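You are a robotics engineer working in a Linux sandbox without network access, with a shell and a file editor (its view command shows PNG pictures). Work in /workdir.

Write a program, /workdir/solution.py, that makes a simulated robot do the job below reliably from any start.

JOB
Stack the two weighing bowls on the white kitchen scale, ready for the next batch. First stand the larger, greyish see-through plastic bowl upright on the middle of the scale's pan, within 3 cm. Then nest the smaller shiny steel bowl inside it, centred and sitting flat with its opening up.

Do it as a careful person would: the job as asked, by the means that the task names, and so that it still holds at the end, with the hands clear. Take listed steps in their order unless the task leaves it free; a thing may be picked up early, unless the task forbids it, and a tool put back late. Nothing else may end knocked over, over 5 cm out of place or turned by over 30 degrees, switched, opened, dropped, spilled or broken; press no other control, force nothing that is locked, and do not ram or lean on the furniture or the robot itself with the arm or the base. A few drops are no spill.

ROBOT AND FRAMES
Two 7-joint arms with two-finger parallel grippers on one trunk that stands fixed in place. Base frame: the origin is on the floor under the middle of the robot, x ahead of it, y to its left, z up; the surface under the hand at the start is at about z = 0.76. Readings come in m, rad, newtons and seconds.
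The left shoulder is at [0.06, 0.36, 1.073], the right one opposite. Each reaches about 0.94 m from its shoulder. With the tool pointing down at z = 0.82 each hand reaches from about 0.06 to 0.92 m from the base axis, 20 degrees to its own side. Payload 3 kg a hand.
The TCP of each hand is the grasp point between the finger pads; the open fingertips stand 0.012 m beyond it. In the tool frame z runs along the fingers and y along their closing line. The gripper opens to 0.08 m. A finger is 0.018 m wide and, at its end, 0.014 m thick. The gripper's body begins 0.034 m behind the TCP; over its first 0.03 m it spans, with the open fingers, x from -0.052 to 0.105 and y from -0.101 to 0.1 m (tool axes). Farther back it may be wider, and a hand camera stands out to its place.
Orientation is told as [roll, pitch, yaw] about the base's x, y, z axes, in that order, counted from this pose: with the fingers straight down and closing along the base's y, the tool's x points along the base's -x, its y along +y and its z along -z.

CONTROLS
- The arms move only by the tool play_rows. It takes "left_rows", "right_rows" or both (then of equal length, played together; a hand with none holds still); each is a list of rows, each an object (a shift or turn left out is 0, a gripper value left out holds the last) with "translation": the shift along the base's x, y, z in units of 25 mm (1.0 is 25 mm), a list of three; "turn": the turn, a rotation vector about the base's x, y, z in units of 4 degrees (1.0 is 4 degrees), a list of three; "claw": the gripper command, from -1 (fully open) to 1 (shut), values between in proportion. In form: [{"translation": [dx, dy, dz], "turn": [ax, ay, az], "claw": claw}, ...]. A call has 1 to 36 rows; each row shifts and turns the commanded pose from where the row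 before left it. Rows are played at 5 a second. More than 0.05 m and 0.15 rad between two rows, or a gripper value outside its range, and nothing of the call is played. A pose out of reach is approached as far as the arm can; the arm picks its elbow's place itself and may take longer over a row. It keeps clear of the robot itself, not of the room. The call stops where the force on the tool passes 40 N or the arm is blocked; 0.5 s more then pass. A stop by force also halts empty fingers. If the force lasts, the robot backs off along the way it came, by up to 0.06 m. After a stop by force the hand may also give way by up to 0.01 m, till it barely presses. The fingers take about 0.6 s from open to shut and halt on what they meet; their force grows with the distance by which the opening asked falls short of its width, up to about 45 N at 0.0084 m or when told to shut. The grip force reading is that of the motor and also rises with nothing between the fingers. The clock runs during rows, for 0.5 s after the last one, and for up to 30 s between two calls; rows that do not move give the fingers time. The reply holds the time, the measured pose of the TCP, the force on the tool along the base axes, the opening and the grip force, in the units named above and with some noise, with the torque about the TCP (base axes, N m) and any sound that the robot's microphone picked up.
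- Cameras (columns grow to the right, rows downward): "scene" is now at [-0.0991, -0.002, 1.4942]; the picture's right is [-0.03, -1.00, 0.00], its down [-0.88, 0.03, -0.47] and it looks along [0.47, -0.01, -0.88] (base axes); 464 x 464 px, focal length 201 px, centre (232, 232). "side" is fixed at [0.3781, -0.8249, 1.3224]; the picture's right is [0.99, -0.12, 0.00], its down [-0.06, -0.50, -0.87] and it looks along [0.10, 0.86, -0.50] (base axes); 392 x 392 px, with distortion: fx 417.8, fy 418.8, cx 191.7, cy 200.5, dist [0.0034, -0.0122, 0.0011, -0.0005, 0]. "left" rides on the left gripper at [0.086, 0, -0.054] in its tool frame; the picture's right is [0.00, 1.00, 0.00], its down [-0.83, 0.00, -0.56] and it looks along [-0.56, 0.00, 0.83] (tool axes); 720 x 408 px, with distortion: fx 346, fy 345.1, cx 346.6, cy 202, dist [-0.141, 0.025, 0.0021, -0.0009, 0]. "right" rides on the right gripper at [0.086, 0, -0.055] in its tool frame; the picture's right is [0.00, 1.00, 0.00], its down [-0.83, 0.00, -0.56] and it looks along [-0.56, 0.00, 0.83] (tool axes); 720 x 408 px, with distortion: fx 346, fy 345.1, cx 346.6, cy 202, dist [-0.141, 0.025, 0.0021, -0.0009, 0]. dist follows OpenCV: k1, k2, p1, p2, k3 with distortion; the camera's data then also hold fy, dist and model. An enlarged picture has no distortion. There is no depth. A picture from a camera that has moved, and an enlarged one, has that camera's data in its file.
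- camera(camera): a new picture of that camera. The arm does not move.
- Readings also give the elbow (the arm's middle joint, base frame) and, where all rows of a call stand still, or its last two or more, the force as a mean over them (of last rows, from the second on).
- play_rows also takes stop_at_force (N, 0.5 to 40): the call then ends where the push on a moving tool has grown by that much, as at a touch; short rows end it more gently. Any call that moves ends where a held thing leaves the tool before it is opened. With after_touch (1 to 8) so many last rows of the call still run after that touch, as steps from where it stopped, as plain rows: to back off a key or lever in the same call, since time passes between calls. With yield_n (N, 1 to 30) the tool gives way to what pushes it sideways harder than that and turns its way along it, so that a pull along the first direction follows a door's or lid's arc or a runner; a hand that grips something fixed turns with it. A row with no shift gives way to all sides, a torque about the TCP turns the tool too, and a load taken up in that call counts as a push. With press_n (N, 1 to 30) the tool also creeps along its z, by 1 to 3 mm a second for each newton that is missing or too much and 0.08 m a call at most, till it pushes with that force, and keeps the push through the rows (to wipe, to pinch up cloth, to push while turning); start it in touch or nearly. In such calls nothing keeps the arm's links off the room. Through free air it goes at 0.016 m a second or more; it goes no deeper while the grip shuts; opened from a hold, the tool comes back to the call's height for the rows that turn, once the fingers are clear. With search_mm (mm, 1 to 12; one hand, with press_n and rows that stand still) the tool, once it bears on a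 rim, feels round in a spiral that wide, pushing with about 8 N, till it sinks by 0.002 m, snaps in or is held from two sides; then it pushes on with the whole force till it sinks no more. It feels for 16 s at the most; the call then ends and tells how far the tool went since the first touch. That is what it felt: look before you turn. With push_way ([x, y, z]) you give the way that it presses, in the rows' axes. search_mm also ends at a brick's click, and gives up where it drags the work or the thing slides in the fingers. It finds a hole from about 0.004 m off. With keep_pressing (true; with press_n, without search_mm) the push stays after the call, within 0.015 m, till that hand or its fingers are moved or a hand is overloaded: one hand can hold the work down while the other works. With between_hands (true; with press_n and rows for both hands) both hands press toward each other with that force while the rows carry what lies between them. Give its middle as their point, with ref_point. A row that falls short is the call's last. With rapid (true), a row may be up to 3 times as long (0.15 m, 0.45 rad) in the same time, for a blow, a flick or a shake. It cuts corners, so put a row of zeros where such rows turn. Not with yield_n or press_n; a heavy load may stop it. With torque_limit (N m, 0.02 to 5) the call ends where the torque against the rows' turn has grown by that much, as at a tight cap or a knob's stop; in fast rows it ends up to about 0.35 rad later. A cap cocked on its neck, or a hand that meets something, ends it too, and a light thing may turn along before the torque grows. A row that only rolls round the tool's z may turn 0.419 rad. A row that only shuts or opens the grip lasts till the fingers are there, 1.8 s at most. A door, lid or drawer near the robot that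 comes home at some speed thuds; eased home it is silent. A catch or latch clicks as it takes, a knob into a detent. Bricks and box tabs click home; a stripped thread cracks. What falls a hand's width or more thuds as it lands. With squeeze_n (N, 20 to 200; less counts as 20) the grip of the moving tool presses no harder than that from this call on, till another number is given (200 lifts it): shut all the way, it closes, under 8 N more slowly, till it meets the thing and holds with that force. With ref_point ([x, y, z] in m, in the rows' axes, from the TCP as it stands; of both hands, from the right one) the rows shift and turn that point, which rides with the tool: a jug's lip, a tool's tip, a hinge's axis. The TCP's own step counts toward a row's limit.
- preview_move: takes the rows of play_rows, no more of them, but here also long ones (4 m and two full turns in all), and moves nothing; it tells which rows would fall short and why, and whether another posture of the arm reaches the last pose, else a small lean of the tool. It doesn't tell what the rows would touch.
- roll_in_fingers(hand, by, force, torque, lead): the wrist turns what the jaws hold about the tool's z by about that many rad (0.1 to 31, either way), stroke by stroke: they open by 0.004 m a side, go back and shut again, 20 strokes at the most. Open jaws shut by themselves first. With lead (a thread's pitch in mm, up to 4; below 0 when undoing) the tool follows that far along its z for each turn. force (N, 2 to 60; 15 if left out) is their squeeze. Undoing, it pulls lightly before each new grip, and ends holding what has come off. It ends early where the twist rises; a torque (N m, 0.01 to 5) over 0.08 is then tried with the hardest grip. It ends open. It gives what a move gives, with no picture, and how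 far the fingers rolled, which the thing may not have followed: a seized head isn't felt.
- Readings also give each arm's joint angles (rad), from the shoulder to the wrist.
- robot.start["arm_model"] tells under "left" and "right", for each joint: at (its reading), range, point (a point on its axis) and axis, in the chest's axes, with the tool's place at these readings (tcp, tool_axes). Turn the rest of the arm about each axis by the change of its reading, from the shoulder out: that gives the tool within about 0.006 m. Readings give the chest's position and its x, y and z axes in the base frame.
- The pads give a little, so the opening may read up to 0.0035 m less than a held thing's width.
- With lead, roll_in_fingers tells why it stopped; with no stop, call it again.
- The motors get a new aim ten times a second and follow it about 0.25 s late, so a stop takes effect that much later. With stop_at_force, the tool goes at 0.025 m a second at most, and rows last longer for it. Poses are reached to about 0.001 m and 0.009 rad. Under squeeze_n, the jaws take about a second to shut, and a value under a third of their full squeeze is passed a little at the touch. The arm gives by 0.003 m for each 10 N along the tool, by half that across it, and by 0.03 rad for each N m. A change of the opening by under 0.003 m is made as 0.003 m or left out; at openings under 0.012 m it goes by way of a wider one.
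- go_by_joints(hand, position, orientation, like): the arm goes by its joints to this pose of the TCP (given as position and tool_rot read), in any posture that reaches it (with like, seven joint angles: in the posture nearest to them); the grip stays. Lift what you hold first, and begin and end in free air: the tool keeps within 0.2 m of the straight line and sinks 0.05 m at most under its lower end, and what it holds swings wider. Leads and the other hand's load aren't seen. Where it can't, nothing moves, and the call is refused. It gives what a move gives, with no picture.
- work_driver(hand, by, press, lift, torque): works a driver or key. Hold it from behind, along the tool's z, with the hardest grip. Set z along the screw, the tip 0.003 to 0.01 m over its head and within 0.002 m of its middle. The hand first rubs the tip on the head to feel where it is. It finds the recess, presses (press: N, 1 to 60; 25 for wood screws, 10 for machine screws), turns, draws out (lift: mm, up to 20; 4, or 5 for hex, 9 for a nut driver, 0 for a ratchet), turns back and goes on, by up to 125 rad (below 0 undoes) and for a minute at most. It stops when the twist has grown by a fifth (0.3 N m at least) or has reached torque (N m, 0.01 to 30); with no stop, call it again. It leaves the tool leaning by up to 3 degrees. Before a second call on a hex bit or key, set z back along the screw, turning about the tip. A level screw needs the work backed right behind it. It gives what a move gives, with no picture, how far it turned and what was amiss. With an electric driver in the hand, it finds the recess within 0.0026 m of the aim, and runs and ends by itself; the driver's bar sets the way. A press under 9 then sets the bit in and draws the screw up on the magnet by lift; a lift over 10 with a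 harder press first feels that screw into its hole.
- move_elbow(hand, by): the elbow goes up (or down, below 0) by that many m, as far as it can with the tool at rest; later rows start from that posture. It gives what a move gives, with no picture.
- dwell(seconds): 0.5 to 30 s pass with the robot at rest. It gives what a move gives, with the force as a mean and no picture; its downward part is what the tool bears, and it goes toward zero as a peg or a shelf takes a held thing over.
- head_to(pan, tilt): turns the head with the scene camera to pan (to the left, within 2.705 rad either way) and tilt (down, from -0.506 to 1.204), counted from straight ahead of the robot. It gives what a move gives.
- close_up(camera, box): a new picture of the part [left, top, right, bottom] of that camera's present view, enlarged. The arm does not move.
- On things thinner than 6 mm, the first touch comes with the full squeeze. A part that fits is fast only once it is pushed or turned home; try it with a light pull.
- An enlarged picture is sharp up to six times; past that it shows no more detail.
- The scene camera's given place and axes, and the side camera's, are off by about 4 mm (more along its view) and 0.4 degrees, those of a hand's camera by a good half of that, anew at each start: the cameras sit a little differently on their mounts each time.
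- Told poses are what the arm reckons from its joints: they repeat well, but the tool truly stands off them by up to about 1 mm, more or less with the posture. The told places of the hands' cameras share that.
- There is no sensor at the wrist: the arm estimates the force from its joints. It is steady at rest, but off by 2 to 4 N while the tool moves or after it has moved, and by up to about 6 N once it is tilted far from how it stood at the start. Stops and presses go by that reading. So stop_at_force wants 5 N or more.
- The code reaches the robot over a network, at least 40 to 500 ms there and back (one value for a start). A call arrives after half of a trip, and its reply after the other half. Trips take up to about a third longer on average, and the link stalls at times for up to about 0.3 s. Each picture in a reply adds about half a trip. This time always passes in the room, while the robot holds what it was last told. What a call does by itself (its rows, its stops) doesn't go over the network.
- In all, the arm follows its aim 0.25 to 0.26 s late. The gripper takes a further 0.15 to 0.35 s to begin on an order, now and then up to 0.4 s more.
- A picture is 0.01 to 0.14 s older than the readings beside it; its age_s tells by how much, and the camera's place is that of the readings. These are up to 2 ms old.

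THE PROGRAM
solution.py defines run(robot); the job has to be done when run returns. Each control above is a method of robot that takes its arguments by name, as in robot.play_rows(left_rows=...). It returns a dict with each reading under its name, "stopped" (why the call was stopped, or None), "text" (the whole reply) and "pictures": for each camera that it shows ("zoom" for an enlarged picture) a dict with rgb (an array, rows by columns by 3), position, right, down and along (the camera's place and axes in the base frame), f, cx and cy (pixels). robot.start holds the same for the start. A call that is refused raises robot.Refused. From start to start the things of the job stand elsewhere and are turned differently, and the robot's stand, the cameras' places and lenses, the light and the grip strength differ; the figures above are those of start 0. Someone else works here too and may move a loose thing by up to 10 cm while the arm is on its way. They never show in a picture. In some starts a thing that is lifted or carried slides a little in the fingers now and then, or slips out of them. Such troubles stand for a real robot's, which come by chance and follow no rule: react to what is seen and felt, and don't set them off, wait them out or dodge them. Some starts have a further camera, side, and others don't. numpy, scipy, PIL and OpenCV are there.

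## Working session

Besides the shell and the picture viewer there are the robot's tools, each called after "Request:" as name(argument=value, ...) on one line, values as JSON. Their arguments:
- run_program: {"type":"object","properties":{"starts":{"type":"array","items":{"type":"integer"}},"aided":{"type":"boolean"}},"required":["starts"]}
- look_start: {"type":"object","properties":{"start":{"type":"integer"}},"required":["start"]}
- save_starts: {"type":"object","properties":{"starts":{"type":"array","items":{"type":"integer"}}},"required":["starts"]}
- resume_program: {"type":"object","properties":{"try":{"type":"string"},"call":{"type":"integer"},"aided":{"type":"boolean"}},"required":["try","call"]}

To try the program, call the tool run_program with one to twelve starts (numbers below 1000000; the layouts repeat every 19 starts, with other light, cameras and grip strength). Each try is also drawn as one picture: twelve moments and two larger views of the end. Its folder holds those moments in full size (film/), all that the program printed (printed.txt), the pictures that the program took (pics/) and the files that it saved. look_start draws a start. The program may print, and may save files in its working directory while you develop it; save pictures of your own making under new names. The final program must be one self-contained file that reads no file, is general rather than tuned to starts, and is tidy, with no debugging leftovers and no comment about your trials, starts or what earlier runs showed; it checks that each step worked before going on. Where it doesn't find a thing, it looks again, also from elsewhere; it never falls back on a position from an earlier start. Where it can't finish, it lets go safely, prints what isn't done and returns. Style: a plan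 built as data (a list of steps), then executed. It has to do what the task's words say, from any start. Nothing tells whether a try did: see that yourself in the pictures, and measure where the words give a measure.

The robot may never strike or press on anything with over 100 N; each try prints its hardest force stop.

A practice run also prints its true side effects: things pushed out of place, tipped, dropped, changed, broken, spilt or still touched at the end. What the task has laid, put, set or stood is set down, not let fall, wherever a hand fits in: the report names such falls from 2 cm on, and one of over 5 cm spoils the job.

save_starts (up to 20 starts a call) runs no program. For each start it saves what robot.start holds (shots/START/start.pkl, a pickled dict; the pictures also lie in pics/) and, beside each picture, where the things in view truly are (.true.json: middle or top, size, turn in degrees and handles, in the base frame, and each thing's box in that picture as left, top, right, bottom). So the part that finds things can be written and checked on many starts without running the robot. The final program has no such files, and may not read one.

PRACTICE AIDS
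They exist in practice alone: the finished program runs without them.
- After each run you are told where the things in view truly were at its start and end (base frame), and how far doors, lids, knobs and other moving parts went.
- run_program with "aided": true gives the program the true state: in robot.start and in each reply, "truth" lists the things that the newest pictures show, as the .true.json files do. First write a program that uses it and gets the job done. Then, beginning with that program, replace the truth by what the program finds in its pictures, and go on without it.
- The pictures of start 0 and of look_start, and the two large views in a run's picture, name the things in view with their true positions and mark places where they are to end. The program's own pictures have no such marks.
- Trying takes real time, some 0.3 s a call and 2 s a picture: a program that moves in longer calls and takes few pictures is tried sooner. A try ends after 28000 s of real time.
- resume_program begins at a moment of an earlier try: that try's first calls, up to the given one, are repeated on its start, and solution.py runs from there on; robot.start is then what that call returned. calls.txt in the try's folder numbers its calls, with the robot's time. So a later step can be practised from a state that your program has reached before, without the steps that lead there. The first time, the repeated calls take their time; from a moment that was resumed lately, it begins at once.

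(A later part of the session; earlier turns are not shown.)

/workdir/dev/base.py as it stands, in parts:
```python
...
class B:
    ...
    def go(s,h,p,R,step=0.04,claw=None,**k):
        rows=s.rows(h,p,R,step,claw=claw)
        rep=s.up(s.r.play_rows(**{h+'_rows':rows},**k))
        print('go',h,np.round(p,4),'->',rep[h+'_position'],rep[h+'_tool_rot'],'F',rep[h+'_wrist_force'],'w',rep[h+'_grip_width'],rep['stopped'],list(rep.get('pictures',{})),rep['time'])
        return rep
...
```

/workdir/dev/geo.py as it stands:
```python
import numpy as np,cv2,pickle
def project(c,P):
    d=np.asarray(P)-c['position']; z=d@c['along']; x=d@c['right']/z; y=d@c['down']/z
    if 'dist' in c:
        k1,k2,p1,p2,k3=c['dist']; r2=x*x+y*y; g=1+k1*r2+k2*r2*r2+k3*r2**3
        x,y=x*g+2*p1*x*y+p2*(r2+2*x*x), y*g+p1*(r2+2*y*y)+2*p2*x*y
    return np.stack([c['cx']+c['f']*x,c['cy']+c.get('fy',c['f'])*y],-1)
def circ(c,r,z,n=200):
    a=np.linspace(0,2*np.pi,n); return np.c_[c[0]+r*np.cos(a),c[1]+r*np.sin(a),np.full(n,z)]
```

Request:
run_program(starts=[0], aided=true)

```text
start 0: the program ran to its end; ended at 68 s after 53 calls; force stops 0; side effects: none; picture: runs/003_start0/film.png
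truly, at the start (base frame, m): plastic bowl middle [0.43, -0.03, 0.79], turned 180.0 degrees; kitchen scale pan top [0.668, -0.3, 0.778], turned -90.0 degrees; steel bowl middle [0.364, 0.293, 0.785], turned -105.0 degrees; kitchen scale tare button middle [0.564, -0.355, 0.779], slid to -0.0 (shut 0.0, open 0.002); kitchen scale middle [0.65, -0.3, 0.769], turned -90.0 degrees; stapler arm middle [0.671, 0.33, 0.8], turned to -0.0 degrees (shut 0.0, open 4.0); punch lever middle [0.687, 0.2, 0.799], turned to -0.0 degrees (shut 0.0, open 22.0); punch pins middle [0.681, 0.2, 0.795], slid to -0.0 (shut 0.0, open 0.008); staple magazine middle [0.671, 0.33, 0.785], turned to -0.0 degrees (shut 0.0, open 7.0); folded label card middle [0.55, 0.24, 0.765], its own corners [[0.539, 0.279, 0.774], [0.545, 0.201, 0.774], [0.541, 0.201, 0.761], [0.536, 0.278, 0.761]], 62% lying open; folded label card middle [0.551, 0.348, 0.765], its own corners [[0.538, 0.385, 0.774], [0.549, 0.308, 0.774], [0.545, 0.308, 0.762], [0.534, 0.385, 0.762]], 61% lying open; marker pen middle [0.56, -0.17, 0.769], turned -172.0 degrees; stapler middle [0.67, 0.33, 0.775], turned -180.0 degrees; sachet offcut middle [0.629, 0.172, 0.761], its own corners [[0.605, 0.179, 0.761], [0.615, 0.151, 0.761], [0.652, 0.164, 0.761], [0.642, 0.193, 0.761]], 100% lying open; hole punch middle [0.69, 0.2, 0.77], turned -90.0 degrees; jar lid middle [0.89, -0.37, 0.869], turned -90.0 degrees
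truly, at the end (base frame, m): plastic bowl middle [0.666, -0.309, 0.808], turned -180.0 degrees; kitchen scale pan top [0.668, -0.3, 0.778], turned -90.0 degrees; steel bowl middle [0.664, -0.303, 0.81], turned -103.0 degrees; kitchen scale middle [0.65, -0.3, 0.769], turned -90.0 degrees; kitchen scale tare button middle [0.564, -0.355, 0.779], slid to -0.0 (shut 0.0, open 0.002); marker pen middle [0.56, -0.17, 0.769], turned -172.0 degrees; jar lid middle [0.89, -0.37, 0.869], turned -90.0 degrees; label card middle [0.632, -0.105, 0.761], its own corners [[0.599, -0.072, 0.76], [0.614, -0.148, 0.76], [0.665, -0.138, 0.76], [0.65, -0.062, 0.76]], 100% lying open; bean jar middle [0.89, -0.37, 0.816], turned -90.0 degrees; label card middle [0.555, -0.088, 0.762], its own corners [[0.544, -0.043, 0.76], [0.517, -0.116, 0.76], [0.566, -0.133, 0.76], [0.593, -0.06, 0.76]], 100% lying open; sachet strip middle [0.575, 0.533, 0.764], its own corners [[0.607, 0.649, 0.761], [0.577, 0.654, 0.764], [0.544, 0.417, 0.761], [0.574, 0.412, 0.761]], 100% lying open; label card middle [0.63, -0.01, 0.762], its own corners [[0.608, 0.031, 0.76], [0.6, -0.046, 0.76], [0.652, -0.051, 0.76], [0.66, 0.026, 0.76]], 100% lying open; sachet strip middle [0.555, 0.582, 0.761], its own corners [[0.557, 0.703, 0.761], [0.527, 0.7, 0.761], [0.552, 0.462, 0.762], [0.582, 0.465, 0.761]], 100% lying open; sachet strip middle [0.589, 0.551, 0.763], its own corners [[0.567, 0.67, 0.762], [0.538, 0.661, 0.763], [0.611, 0.433, 0.762], [0.64, 0.442, 0.762]], 100% lying open; sachet strip middle [0.622, 0.522, 0.762], its own corners [[0.713, 0.601, 0.762], [0.691, 0.621, 0.762], [0.531, 0.443, 0.761], [0.553, 0.423, 0.761]], 100% lying open; sachet strip middle [0.611, 0.572, 0.761], its own corners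 [[0.68, 0.671, 0.761], [0.654, 0.685, 0.761], [0.541, 0.473, 0.761], [0.568, 0.459, 0.761]], 100% lying open
truly, parts that move: kitchen scale tare button slides from 0 (shut) to 2 (open) mm: -0 at the start, -0 to -0 on the way, -0 at the end; stapler arm turns from 0 (shut) to 4 (open) degrees: -0 at the start, -0 to -0 on the way, -0 at the end; punch lever turns from 0 (shut) to 22 (open) degrees: -0 at the start, -0 to -0 on the way, -0 at the end; punch pins slides from 0 (shut) to 8 (open) mm: -0 at the start, -0 to -0 on the way, -0 at the end; staple magazine turns from 0 (shut) to 7 (open) degrees: -0 at the start, -0 to -0 on the way, -0 at the end
> [0.3444, 0.2392, 0.8052] [0.237, 0.004, -0.347] F [1.3, 1.0, 1.5] w 0.0398 None [] 45.2
   before plastic bowl [0.668, -0.305, 0.808] 180.0 0 [0.778, 0.839]
   before steel bowl [0.364, 0.293, 0.785] -105.0 0 [0.76, 0.811]
claw right 1 [0.3451, 0.2397, 0.8072] [0.25, 0.004, -0.349] F [0.7, 1.7, 2.1] [0.28, -0.04, 0.02] w 0.0041 45.5 None 46.8
   shut plastic bowl [0.668, -0.305, 0.808] 180.0 0 [0.778, 0.839]
   shut steel bowl [0.363, 0.292, 0.786] -104.0 1 [0.759, 0.813]
go right [0.3445 0.2393 0.9052] -> [0.3438, 0.2385, 0.9029] [0.22, -0.002, -0.346] F [0.2, -0.5, -1.3] w 0.0037 None [] 49.2
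   lift plastic bowl [0.668, -0.305, 0.808] 180.0 0 [0.778, 0.839]
   lift steel bowl [0.361, 0.29, 0.879] -104.0 4 [0.849, 0.909]
[0.2, -0.3, -1.3] [0.06, 0.02, 0.04]
go right [ 0.6485 -0.3537  0.9072] -> [0.6491, -0.3532, 0.9087] [0.239, -0.004, -0.356] F [1.2, -2.1, -0.8] w 0.0037 None [] 57.4
   carried plastic bowl [0.668, -0.305, 0.808] 180.0 0 [0.778, 0.839]
   carried steel bowl [0.667, -0.302, 0.885] -104.0 3 [0.856, 0.914]
go right [ 0.6485 -0.3537  0.8522] -> [0.6485, -0.3538, 0.8519] [0.235, 0.003, -0.347] F [0.7, -0.4, 0.5] w 0.0037 None [] 59.2
   low plastic bowl [0.668, -0.305, 0.808] 180.0 0 [0.778, 0.839]
   low steel bowl [0.665, -0.302, 0.828] -104.0 3 [0.8, 0.857]
go right [ 0.6485 -0.3537  0.8222] -> [0.6489, -0.3537, 0.833] [0.25, 0.0, -0.345] F [0.6, -0.6, 1.5] w 0.0037 stopped in row 6 (right hand): the force on the tool changed by as much as was asked; the commanded pose now lies on the row's line, as far along as the tool got [] 61.4
   down plastic bowl [0.668, -0.305, 0.808] 180.0 0 [0.778, 0.839]
   down steel bowl [0.666, -0.301, 0.811] -103.0 2 [0.784, 0.839]
claw right 0.7 [0.6484, -0.3535, 0.8325] [0.236, 0.005, -0.346] F [0.7, -1.8, 0.5] [0.16, 0.27, 0.0] w 0.0119 0.1 None 63.6
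   open plastic bowl [0.666, -0.309, 0.808] -180.0 0 [0.778, 0.839]
   open steel bowl [0.664, -0.303, 0.81] -103.0 0 [0.785, 0.836]
go right [ 0.6444 -0.3645  0.8811] -> [0.6445, -0.3644, 0.8817] [0.238, -0.003, -0.347] F [-0.8, -0.6, -0.4] w 0.0119 None [] 65.9
   released plastic bowl [0.666, -0.309, 0.808] -180.0 0 [0.778, 0.839]
   released steel bowl [0.664, -0.303, 0.81] -103.0 0 [0.785, 0.836]
go right [ 0.638 -0.3    0.978] -> [0.6375, -0.2998, 0.9773] [-0.004, 0.0, -0.007] F [-1.0, -1.9, -0.4] w 0.0799 None [] 67.8
   look plastic bowl [0.666, -0.309, 0.808] -180.0 0 [0.778, 0.839]
   look steel bowl [0.664, -0.303, 0.81] -103.0 0 [0.785, 0.836]
```

```bash
cd /workdir/runs/003_start0; head -44 printed.txt | cut -c1-330; cat > /workdir/dev/sheet.py <<'E'
import sys,pickle,cv2,numpy as np
def sheet(ims,cols,out,h=None):
    H=max(i.shape[0] for i in ims);W=max(i.shape[1] for i in ims)
    ims=[cv2.copyMakeBorder(i,0,H-i.shape[0],0,W-i.shape[1],0) for i in ims]
    while len(ims)%cols: ims.append(ims[0]*0)
    a=np.vstack([np.hstack(ims[i:i+cols]) for i in range(0,len(ims),cols)])
    if h: a=cv2.resize(a,None,fx=h,fy=h,interpolation=cv2.INTER_AREA if h<1 else cv2.INTER_CUBIC)
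    cv2.imwrite(out,a)
if __name__=='__main__':
    ims=[]
    for f in sys.argv[4:]:
        if f.endswith('.png'): im=cv2.imread(f)
        else: im=list(pickle.load(open(f+'.pkl','rb'))['pictures'].values())[0]['rgb'][...,::-1].copy()
        cv2.putText(im,f[-22:],(5,20),0,0.6,(0,255,255),1); ims.append(im)
    sheet(ims,int(sys.argv[2]),sys.argv[1],float(sys.argv[3]))
E
python3 /workdir/dev/sheet.py /workdir/dev/a.png 3 0.85 shut pre gp hp hp2 hp3 look gs hs hs2 hs4 look2;  python3 /workdir/dev/sheet.py /workdir/dev/b.png 3 1.5 f1 f2 f3
```

```text
go left [0.45 0.5  1.1 ] -> [0.4498, 0.4998, 1.1003] [-0.002, 0.0, -0.002] F [1.2, -1.3, -1.2] w 0.0799 None [] 2.0
go right [ 0.45 -0.15  0.95] -> [0.4493, -0.1496, 0.9501] [0.0, -0.003, 1.398] F [0.5, -1.5, 0.3] w 0.0799 None [] 5.2
claw right 1 [0.4493, -0.1493, 0.9501] [0.0, 0.0, 1.398] F [0.4, -1.3, 0.3] [0.15, 0.06, -0.02] w 0.0 35.0 None 7.2
claw right 0.9 [0.4493, -0.1493, 0.9501] [0.0, 0.0, 1.398] F [0.4, -1.4, 0.5] [0.17, 0.06, -0.02] w 0.0041 0.1 None 9.3
claw right 0.8 [0.4493, -0.1493, 0.9501] [0.0, 0.0, 1.398] F [0.4, -1.5, 0.2] [0.18, 0.05, -0.02] w 0.0082 0.0 None 10.8
claw right 0.7 [0.4493, -0.1493, 0.9501] [0.0, 0.0, 1.398] F [0.3, -1.4, 0.3] [0.17, 0.05, -0.01] w 0.0119 0.0 None 12.2
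claw right 0.5 [0.4493, -0.1493, 0.9501] [0.0, 0.0, 1.398] F [0.5, -1.4, 0.3] [0.17, 0.07, -0.02] w 0.0201 0.1 None 13.5
claw right 0.0 [0.4493, -0.1493, 0.9501] [0.0, 0.0, 1.398] F [0.3, -1.2, 0.4] [0.14, 0.06, -0.01] w 0.0401 0.1 None 14.8
go right [ 0.43   -0.1315  0.9105] -> [0.4298, -0.1321, 0.9109] [0.235, 0.005, -0.005] F [-0.3, -0.2, 1.6] w 0.0401 None [] 17.7
go right [ 0.43   -0.1151  0.8424] -> [0.4296, -0.1155, 0.8421] [0.234, -0.004, 0.0] F [0.5, -0.3, 0.9] w 0.0401 None [] 19.2
go right [ 0.43   -0.1081  0.8132] -> [0.43, -0.1073, 0.8132] [0.234, -0.004, 0.0] F [0.5, -0.6, 0.5] w 0.0401 None [] 20.5
   before plastic bowl [0.43, -0.03, 0.79] 180.0 0 [0.76, 0.821]
   before steel bowl [0.364, 0.293, 0.785] -105.0 0 [0.76, 0.811]
claw right 1 [0.4309, -0.1064, 0.8153] [0.258, 0.003, 0.005] F [0.7, -0.7, 5.2] [0.68, 0.25, 0.11] w 0.0027 45.4 None 22.3
   shut plastic bowl [0.43, -0.031, 0.791] -180.0 1 [0.759, 0.823]
   shut steel bowl [0.364, 0.293, 0.785] -105.0 0 [0.76, 0.811]
go right [ 0.43   -0.1081  0.8632] -> [0.4294, -0.1098, 0.8608] [0.213, 0.0, 0.002] F [0.0, -1.2, -0.4] w 0.0024 None [] 24.0
   lift plastic bowl [0.429, -0.036, 0.831] 180.0 6 [0.792, 0.87]
   lift steel bowl [0.364, 0.293, 0.785] -105.0 0 [0.76, 0.811]
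[0.7, -0.3, -0.1] [-0.04, 0.12, -0.01]
go right [ 0.668  -0.3781  0.8612] -> [0.668, -0.3774, 0.8612] [0.237, -0.006, -0.011] F [0.9, 0.2, 1.2] w 0.0024 None [] 29.7
   carried plastic bowl [0.669, -0.304, 0.833] 179.0 5 [0.795, 0.87]
   carried steel bowl [0.364, 0.293, 0.785] -105.0 0 [0.76, 0.811]
go right [ 0.668  -0.3781  0.8252] -> [0.6685, -0.3786, 0.8377] [0.248, 0.002, -0.002] F [0.8, -1.0, 1.8] w 0.0024 stopped in row 8 (right hand): the force on the tool changed by as much as was asked; the commanded pose now lies on the row's line, as far along as the tool got [] 32.2
   down plastic bowl [0.668, -0.304, 0.811] 180.0 3 [0.776, 0.846]
   down steel bowl [0.364, 0.293, 0.785] -105.0 0 [0.76, 0.811]
claw right 0.3 [0.6685, -0.3785, 0.8366] [0.239, 0.002, 0.0] F [0.6, -2.3, 0.5] [0.31, 0.16, 0.0] w 0.0286 0.2 None 33.8
go right [ 0.668  -0.3898  0.8798] -> [0.6677, -0.39, 0.8799] [0.239, 0.002, 0.0] F [0.4, -0.3, 0.0] w 0.0286 None [] 35.1
   released plastic bowl [0.668, -0.305, 0.808] 180.0 0 [0.778, 0.839]
   released steel bowl [0.364, 0.293, 0.785] -105.0 0 [0.76, 0.811]
go right [ 0.638 -0.3    0.978] -> [0.6383, -0.3, 0.978] [-0.005, -0.005, -0.002] F [0.0, -1.1, 0.2] w 0.0799 None [] 36.9
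   look plastic bowl [0.668, -0.305, 0.808] 180.0 0 [0.778, 0.839]
   look steel bowl [0.364, 0.293, 0.785] -105.0 0 [0.76, 0.811]
claw right 0 [0.6376, -0.2997, 0.9781] [-0.003, -0.005, 0.0] F [0.2, 0.2, 0.3] [0.14, 0.25, 0.01] w 0.0398 0.0 None 38.7
go right [0.3365 0.2174 0.9024] -> [0.3374, 0.2174, 0.9024] [0.234, -0.002, -0.349] F [0.6, -1.2, 1.4] w 0.0398 None [] 42.6
go right [0.3421 0.2328 0.8343] -> [0.3411, 0.2329, 0.8351] [0.235, 0.002, -0.345] F [-0.8, -1.6, 0.8] w 0.0398 None [] 43.7
go right [0.3445 0.2393 0.8052] -> [0.3444, 0.2392, 0.8052] [0.237, 0.004, -0.347] F [1.3, 1.0, 1.5] w 0.0398 None [] 45.2
   before plastic bowl [0.668, -0.305, 0.808] 180.0 0 [0.778, 0.839]
   before steel bowl [0.364, 0.293, 0.785] -105.0 0 [0.76, 0.811]
claw right 1 [0.3451, 0.2397, 0.8072] [0.25, 0.004, -0.349] F [0.7, 1.7, 2.1] [0.28, -0.04, 0.02] w 0.0041 45.5 None 46.8
   shut plastic bowl [0.668, -0.305, 0.808] 180.0 0 [0.778, 0.839]
   shut steel bowl [0.363, 0.292, 0.786] -104.0 1 [0.759, 0.813]
go right [0.3445 0.2393 0.9052] -> [0.3438, 0.2385, 0.9029] [0.22, -0.002, -0.346] F [0.2, -0.5, -1.3] w 0.0037 None [] 49.2
   lift plastic bowl [0.668, -0.305, 0.808] 180.0 0 [0.778, 0.839]
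```

View /workdir/dev/a.png

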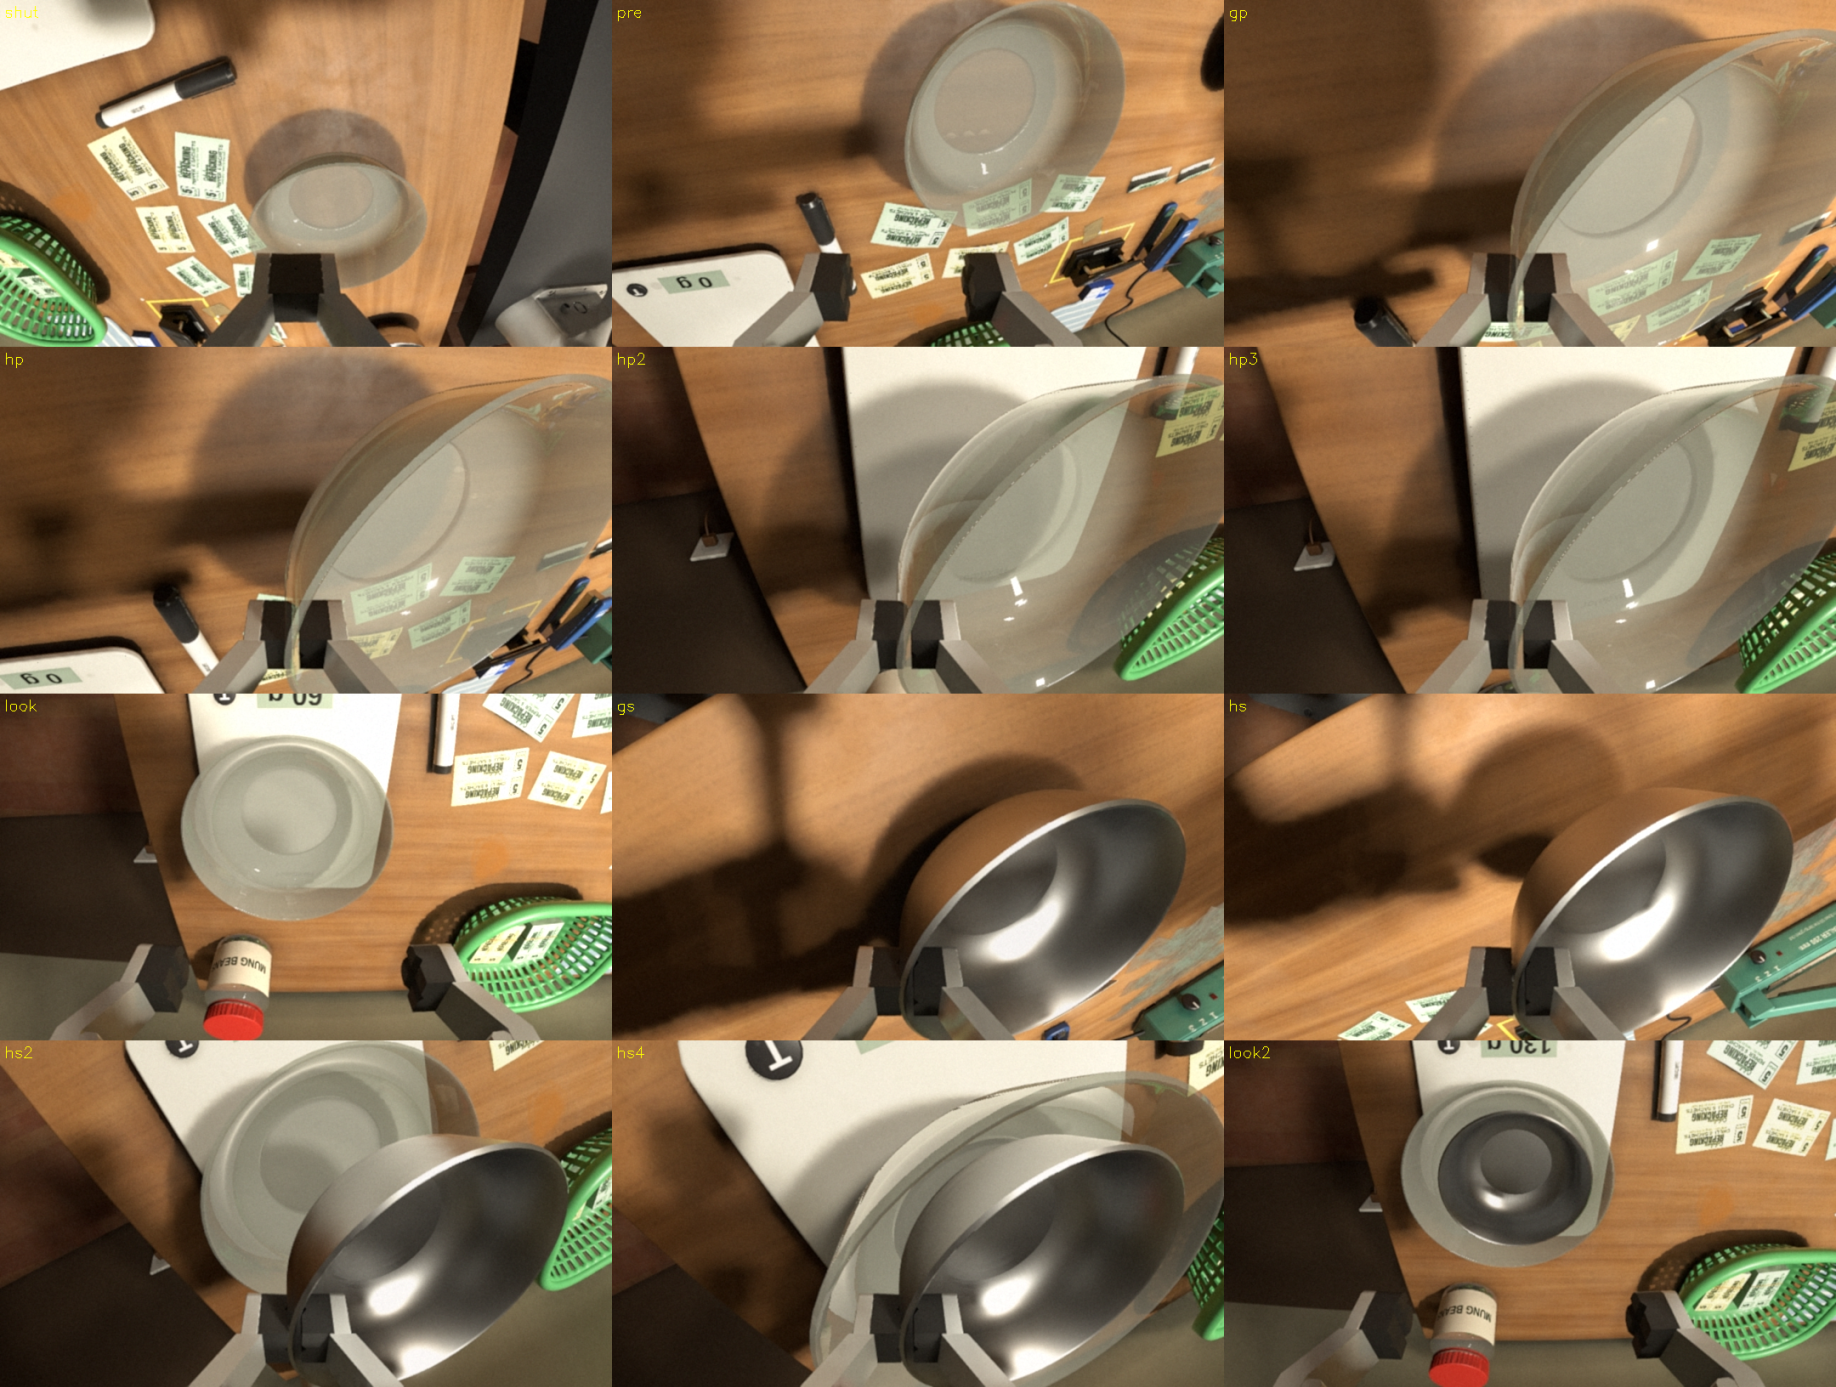

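View /workdir/dev/b.png

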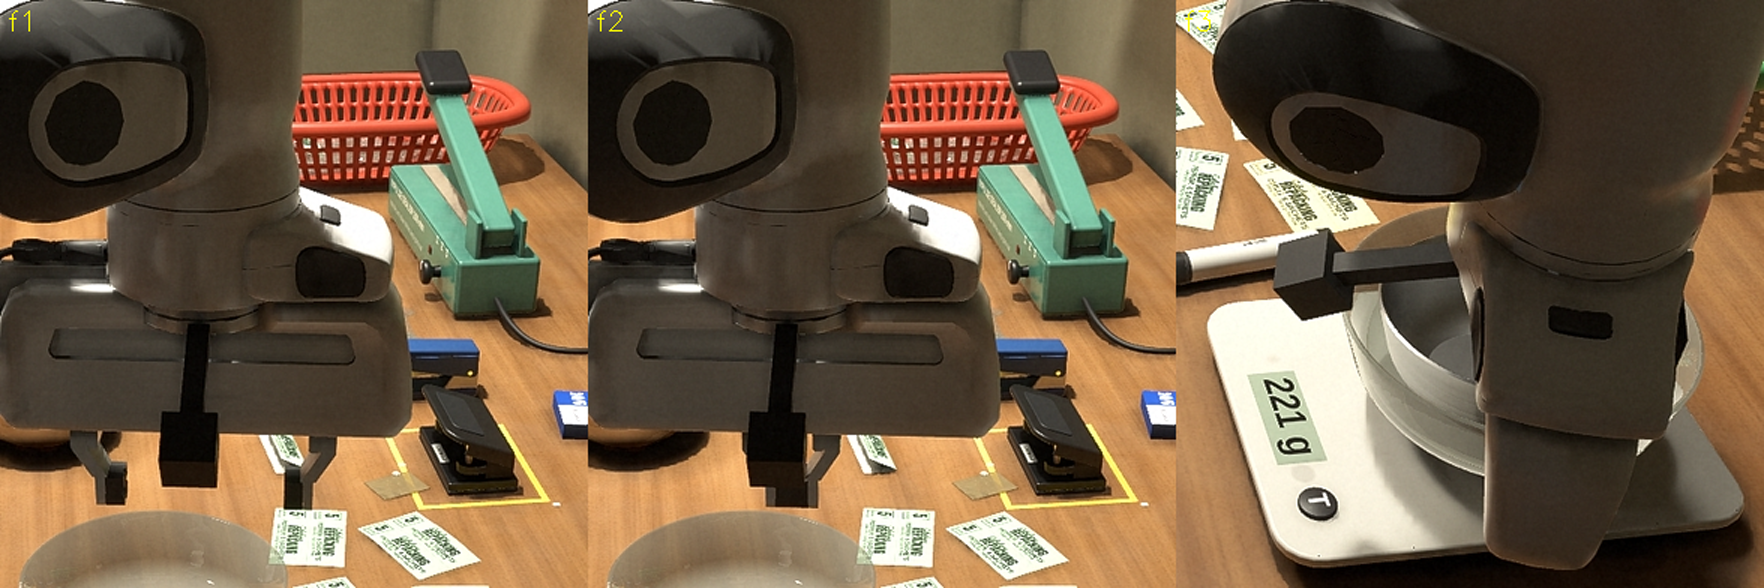

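```bash
cd /workdir; cat > /tmp/t.py <<'E'
import sys; sys.path.insert(0,'dev')
from geo import *
def ray(c,u,v):
    d=c['along']+c['right']*(u-c['cx'])/c['f']+c['down']*(v-c['cy'])/c['f']; return d/np.linalg.norm(d)
def cam(s): return pickle.load(open(f'shots/{s}/start.pkl','rb'))['pictures']['scene']
sc={1:(.65,-.2),2:(.6,-.2),3:(.7,-.2),4:(.65,-.2),5:(.65,-.3),6:(.65,-.25),7:(.75,-.35),9:(.65,-.2),0:(.65,-.3)}
# shelf front right corner
obs={2:(1267-928,94),3:(1662-1392,68),5:(829-464,497-464),6:(1287-928,496-464),7:(1705-1392,555-464),9:(821-464,1029-928)}
A=np.zeros((3,3));b=np.zeros(3)
for s,(u,v) in obs.items():
    c=cam(s); d=ray(c,u,v); o=c['position']-[*sc[s],0]; M=np.eye(3)-np.outer(d,d); A+=M;b+=M@o
print('shelf corner rel. scale',np.linalg.solve(A,b))
c=cam(0)
for n,(u,v),z in (('table front right',(338,238),.76),('table back right',(303,125),.76),('front',(150,245),.76),('basket',(220,145),.8),('basket r',(246,130),.83),('sealer',(130,150),.76),('plate',(230,262),.74)):
    d=ray(c,u,v); print(n,c['position']+d*(z-c['position'][2])/d[2]-[.65,-.3,0])
for s in range(19):
    P=pickle.load(open(f'shots/{s}/start.pkl','rb'))['pictures']
    print(s,[(k,P[k]['rgb'].shape[:2],P[k]['f'],P[k]['cx'],P[k]['cy'],P[k].get('model'),P[k].get('dist',[0])[:2]) for k in('scene','right')])
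E
python3 /tmp/t.py; python3 dev/sheet.py dev/a.png 4 0.62 $(for s in 1 2 3 4 5 6 7 8 9 10 11 12 13 14 15 16 17 18; do echo shots/$s/pics/000_right.png; done)
```

```text
shelf corner rel. scale [0.07677534 0.0134884  1.33516943]
table front right [-0.39897054 -0.1447303   0.76      ]
table back right [ 0.32923521 -0.14569379  0.76      ]
front [-0.4066342   0.61545438  0.76      ]
basket [0.1236363  0.33193135 0.8       ]
basket r [0.19514881 0.19682931 0.83      ]
sealer [0.14973063 0.80949567 0.76      ]
plate [-0.48077895  0.29754705  0.74      ]
0 [('scene', (464, 464), 201.1, 232.0, 232.0, None, [0]), ('right', (408, 720), 346.0, 346.6, 202.0, 'radial', array([-0.141,  0.025]))]
1 [('scene', (464, 464), 179.1, 232.0, 232.0, None, [0]), ('right', (408, 720), 346.0, 346.6, 202.0, 'radial', array([-0.141,  0.025]))]
2 [('scene', (464, 464), 184.3, 232.0, 232.0, None, [0]), ('right', (408, 720), 346.0, 346.6, 202.0, 'radial', array([-0.141,  0.025]))]
3 [('scene', (464, 464), 214.0, 232.0, 232.0, None, [0]), ('right', (408, 720), 346.0, 346.6, 202.0, 'radial', array([-0.141,  0.025]))]
4 [('scene', (464, 464), 198.2, 232.0, 232.0, None, [0]), ('right', (408, 720), 346.0, 346.6, 202.0, 'radial', array([-0.141,  0.025]))]
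5 [('scene', (464, 464), 185.9, 232.0, 232.0, None, [0]), ('right', (408, 720), 346.0, 346.6, 202.0, 'radial', array([-0.141,  0.025]))]
6 [('scene', (464, 464), 186.4, 232.0, 232.0, None, [0]), ('right', (408, 720), 346.0, 346.6, 202.0, 'radial', array([-0.141,  0.025]))]
7 [('scene', (464, 464), 232.9, 232.0, 232.0, None, [0]), ('right', (408, 720), 346.0, 346.6, 202.0, 'radial', array([-0.141,  0.025]))]
8 [('scene', (464, 464), 222.9, 232.0, 232.0, None, [0]), ('right', (408, 720), 346.0, 346.6, 202.0, 'radial', array([-0.141,  0.025]))]
9 [('scene', (464, 464), 192.8, 232.0, 232.0, None, [0]), ('right', (408, 720), 346.0, 346.6, 202.0, 'radial', array([-0.141,  0.025]))]
10 [('scene', (464, 464), 195.1, 232.0, 232.0, None, [0]), ('right', (408, 720), 346.0, 346.6, 202.0, 'radial', array([-0.141,  0.025]))]
11 [('scene', (464, 464), 232.2, 232.0, 232.0, None, [0]), ('right', (408, 720), 346.0, 346.6, 202.0, 'radial', array([-0.141,  0.025]))]
12 [('scene', (464, 464), 182.9, 232.0, 232.0, None, [0]), ('right', (408, 720), 346.0, 346.6, 202.0, 'radial', array([-0.141,  0.025]))]
13 [('scene', (464, 464), 209.2, 232.0, 232.0, None, [0]), ('right', (408, 720), 346.0, 346.6, 202.0, 'radial', array([-0.141,  0.025]))]
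14 [('scene', (464, 464), 199.9, 232.0, 232.0, None, [0]), ('right', (408, 720), 346.0, 346.6, 202.0, 'radial', array([-0.141,  0.025]))]
15 [('scene', (464, 464), 182.3, 232.0, 232.0, None, [0]), ('right', (408, 720), 346.0, 346.6, 202.0, 'radial', array([-0.141,  0.025]))]
16 [('scene', (464, 464), 186.6, 232.0, 232.0, None, [0]), ('right', (408, 720), 346.0, 346.6, 202.0, 'radial', array([-0.141,  0.025]))]
17 [('scene', (464, 464), 228.4, 232.0, 232.0, None, [0]), ('right', (408, 720), 346.0, 346.6, 202.0, 'radial', array([-0.141,  0.025]))]
18 [('scene', (464, 464), 227.3, 232.0, 232.0, None, [0]), ('right', (408, 720), 346.0, 346.6, 202.0, 'radial', array([-0.141,  0.025]))]
```

View /workdir/dev/a.png

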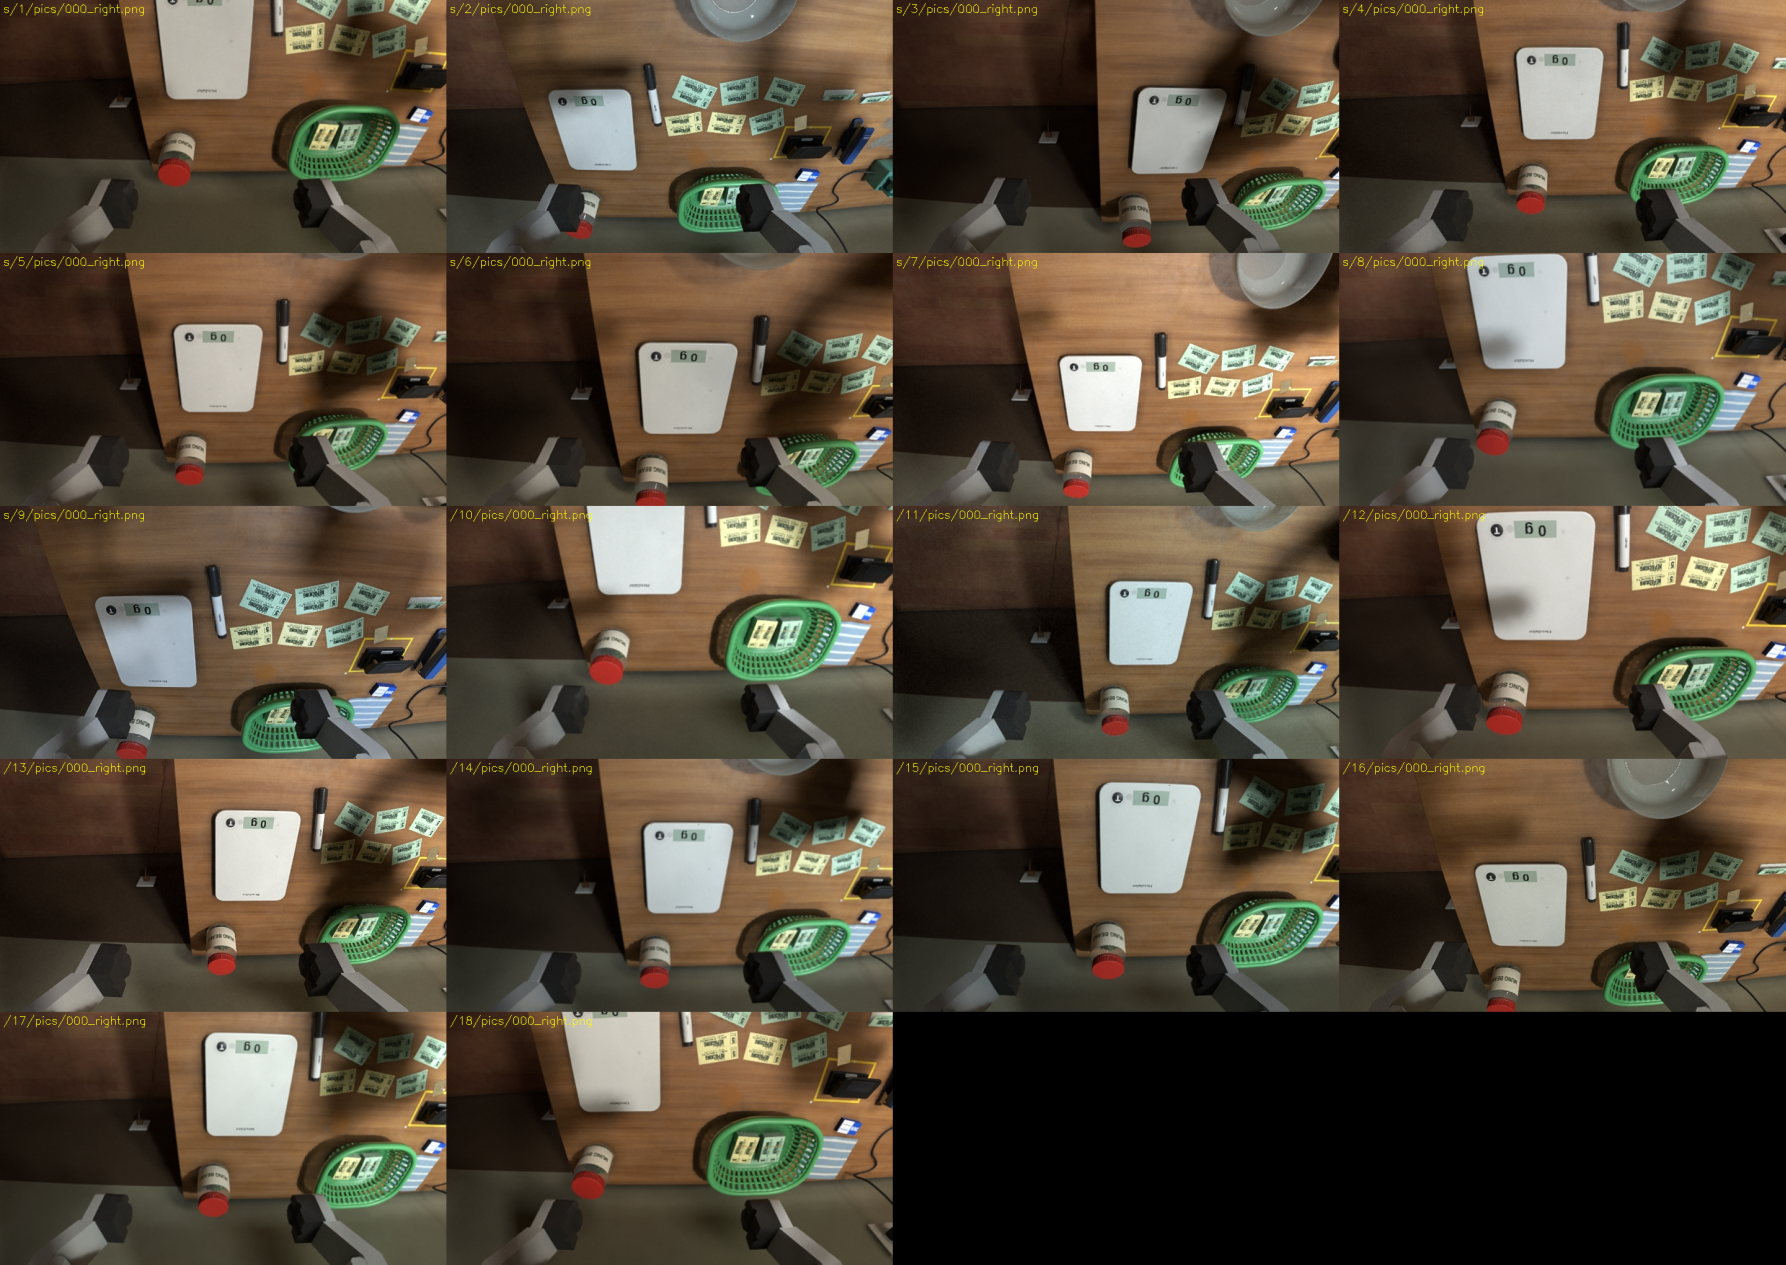

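```bash
cd /workdir; cat > /tmp/t.py <<'E'
import sys; sys.path.insert(0,'dev')
from geo import *
from sheet import sheet
sc={1:(.65,-.2),2:(.6,-.2),3:(.7,-.2),7:(.75,-.35),9:(.65,-.2),6:(.65,-.25)}
ims=[]
for s,k in ((7,'scene'),(2,'scene'),(3,'side'),(9,'side'),(6,'side'),(3,'scene')):
    c=pickle.load(open(f'shots/{s}/start.pkl','rb'))['pictures'][k]
    im=cv2.resize(c['rgb'][...,::-1],None,fx=1.4,fy=1.4)
    im=(255*(im/255.)**0.7).astype(np.uint8)
    for (dx,z),col in (((0.077,1.335),(0,0,255)),((0.14,1.32),(0,255,0))):
        P=np.array([[0.34,0.013,z],[dx,0.013,z],[dx,0.9,z]])+[*sc[s],0]
        u=project(c,P)*1.4
        cv2.polylines(im,[u.astype(np.int32)],False,col,1)
    ims.append(im)
sheet(ims,3,'dev/a.png')
E
python3 /tmp/t.py
```

```text
(no output)
```

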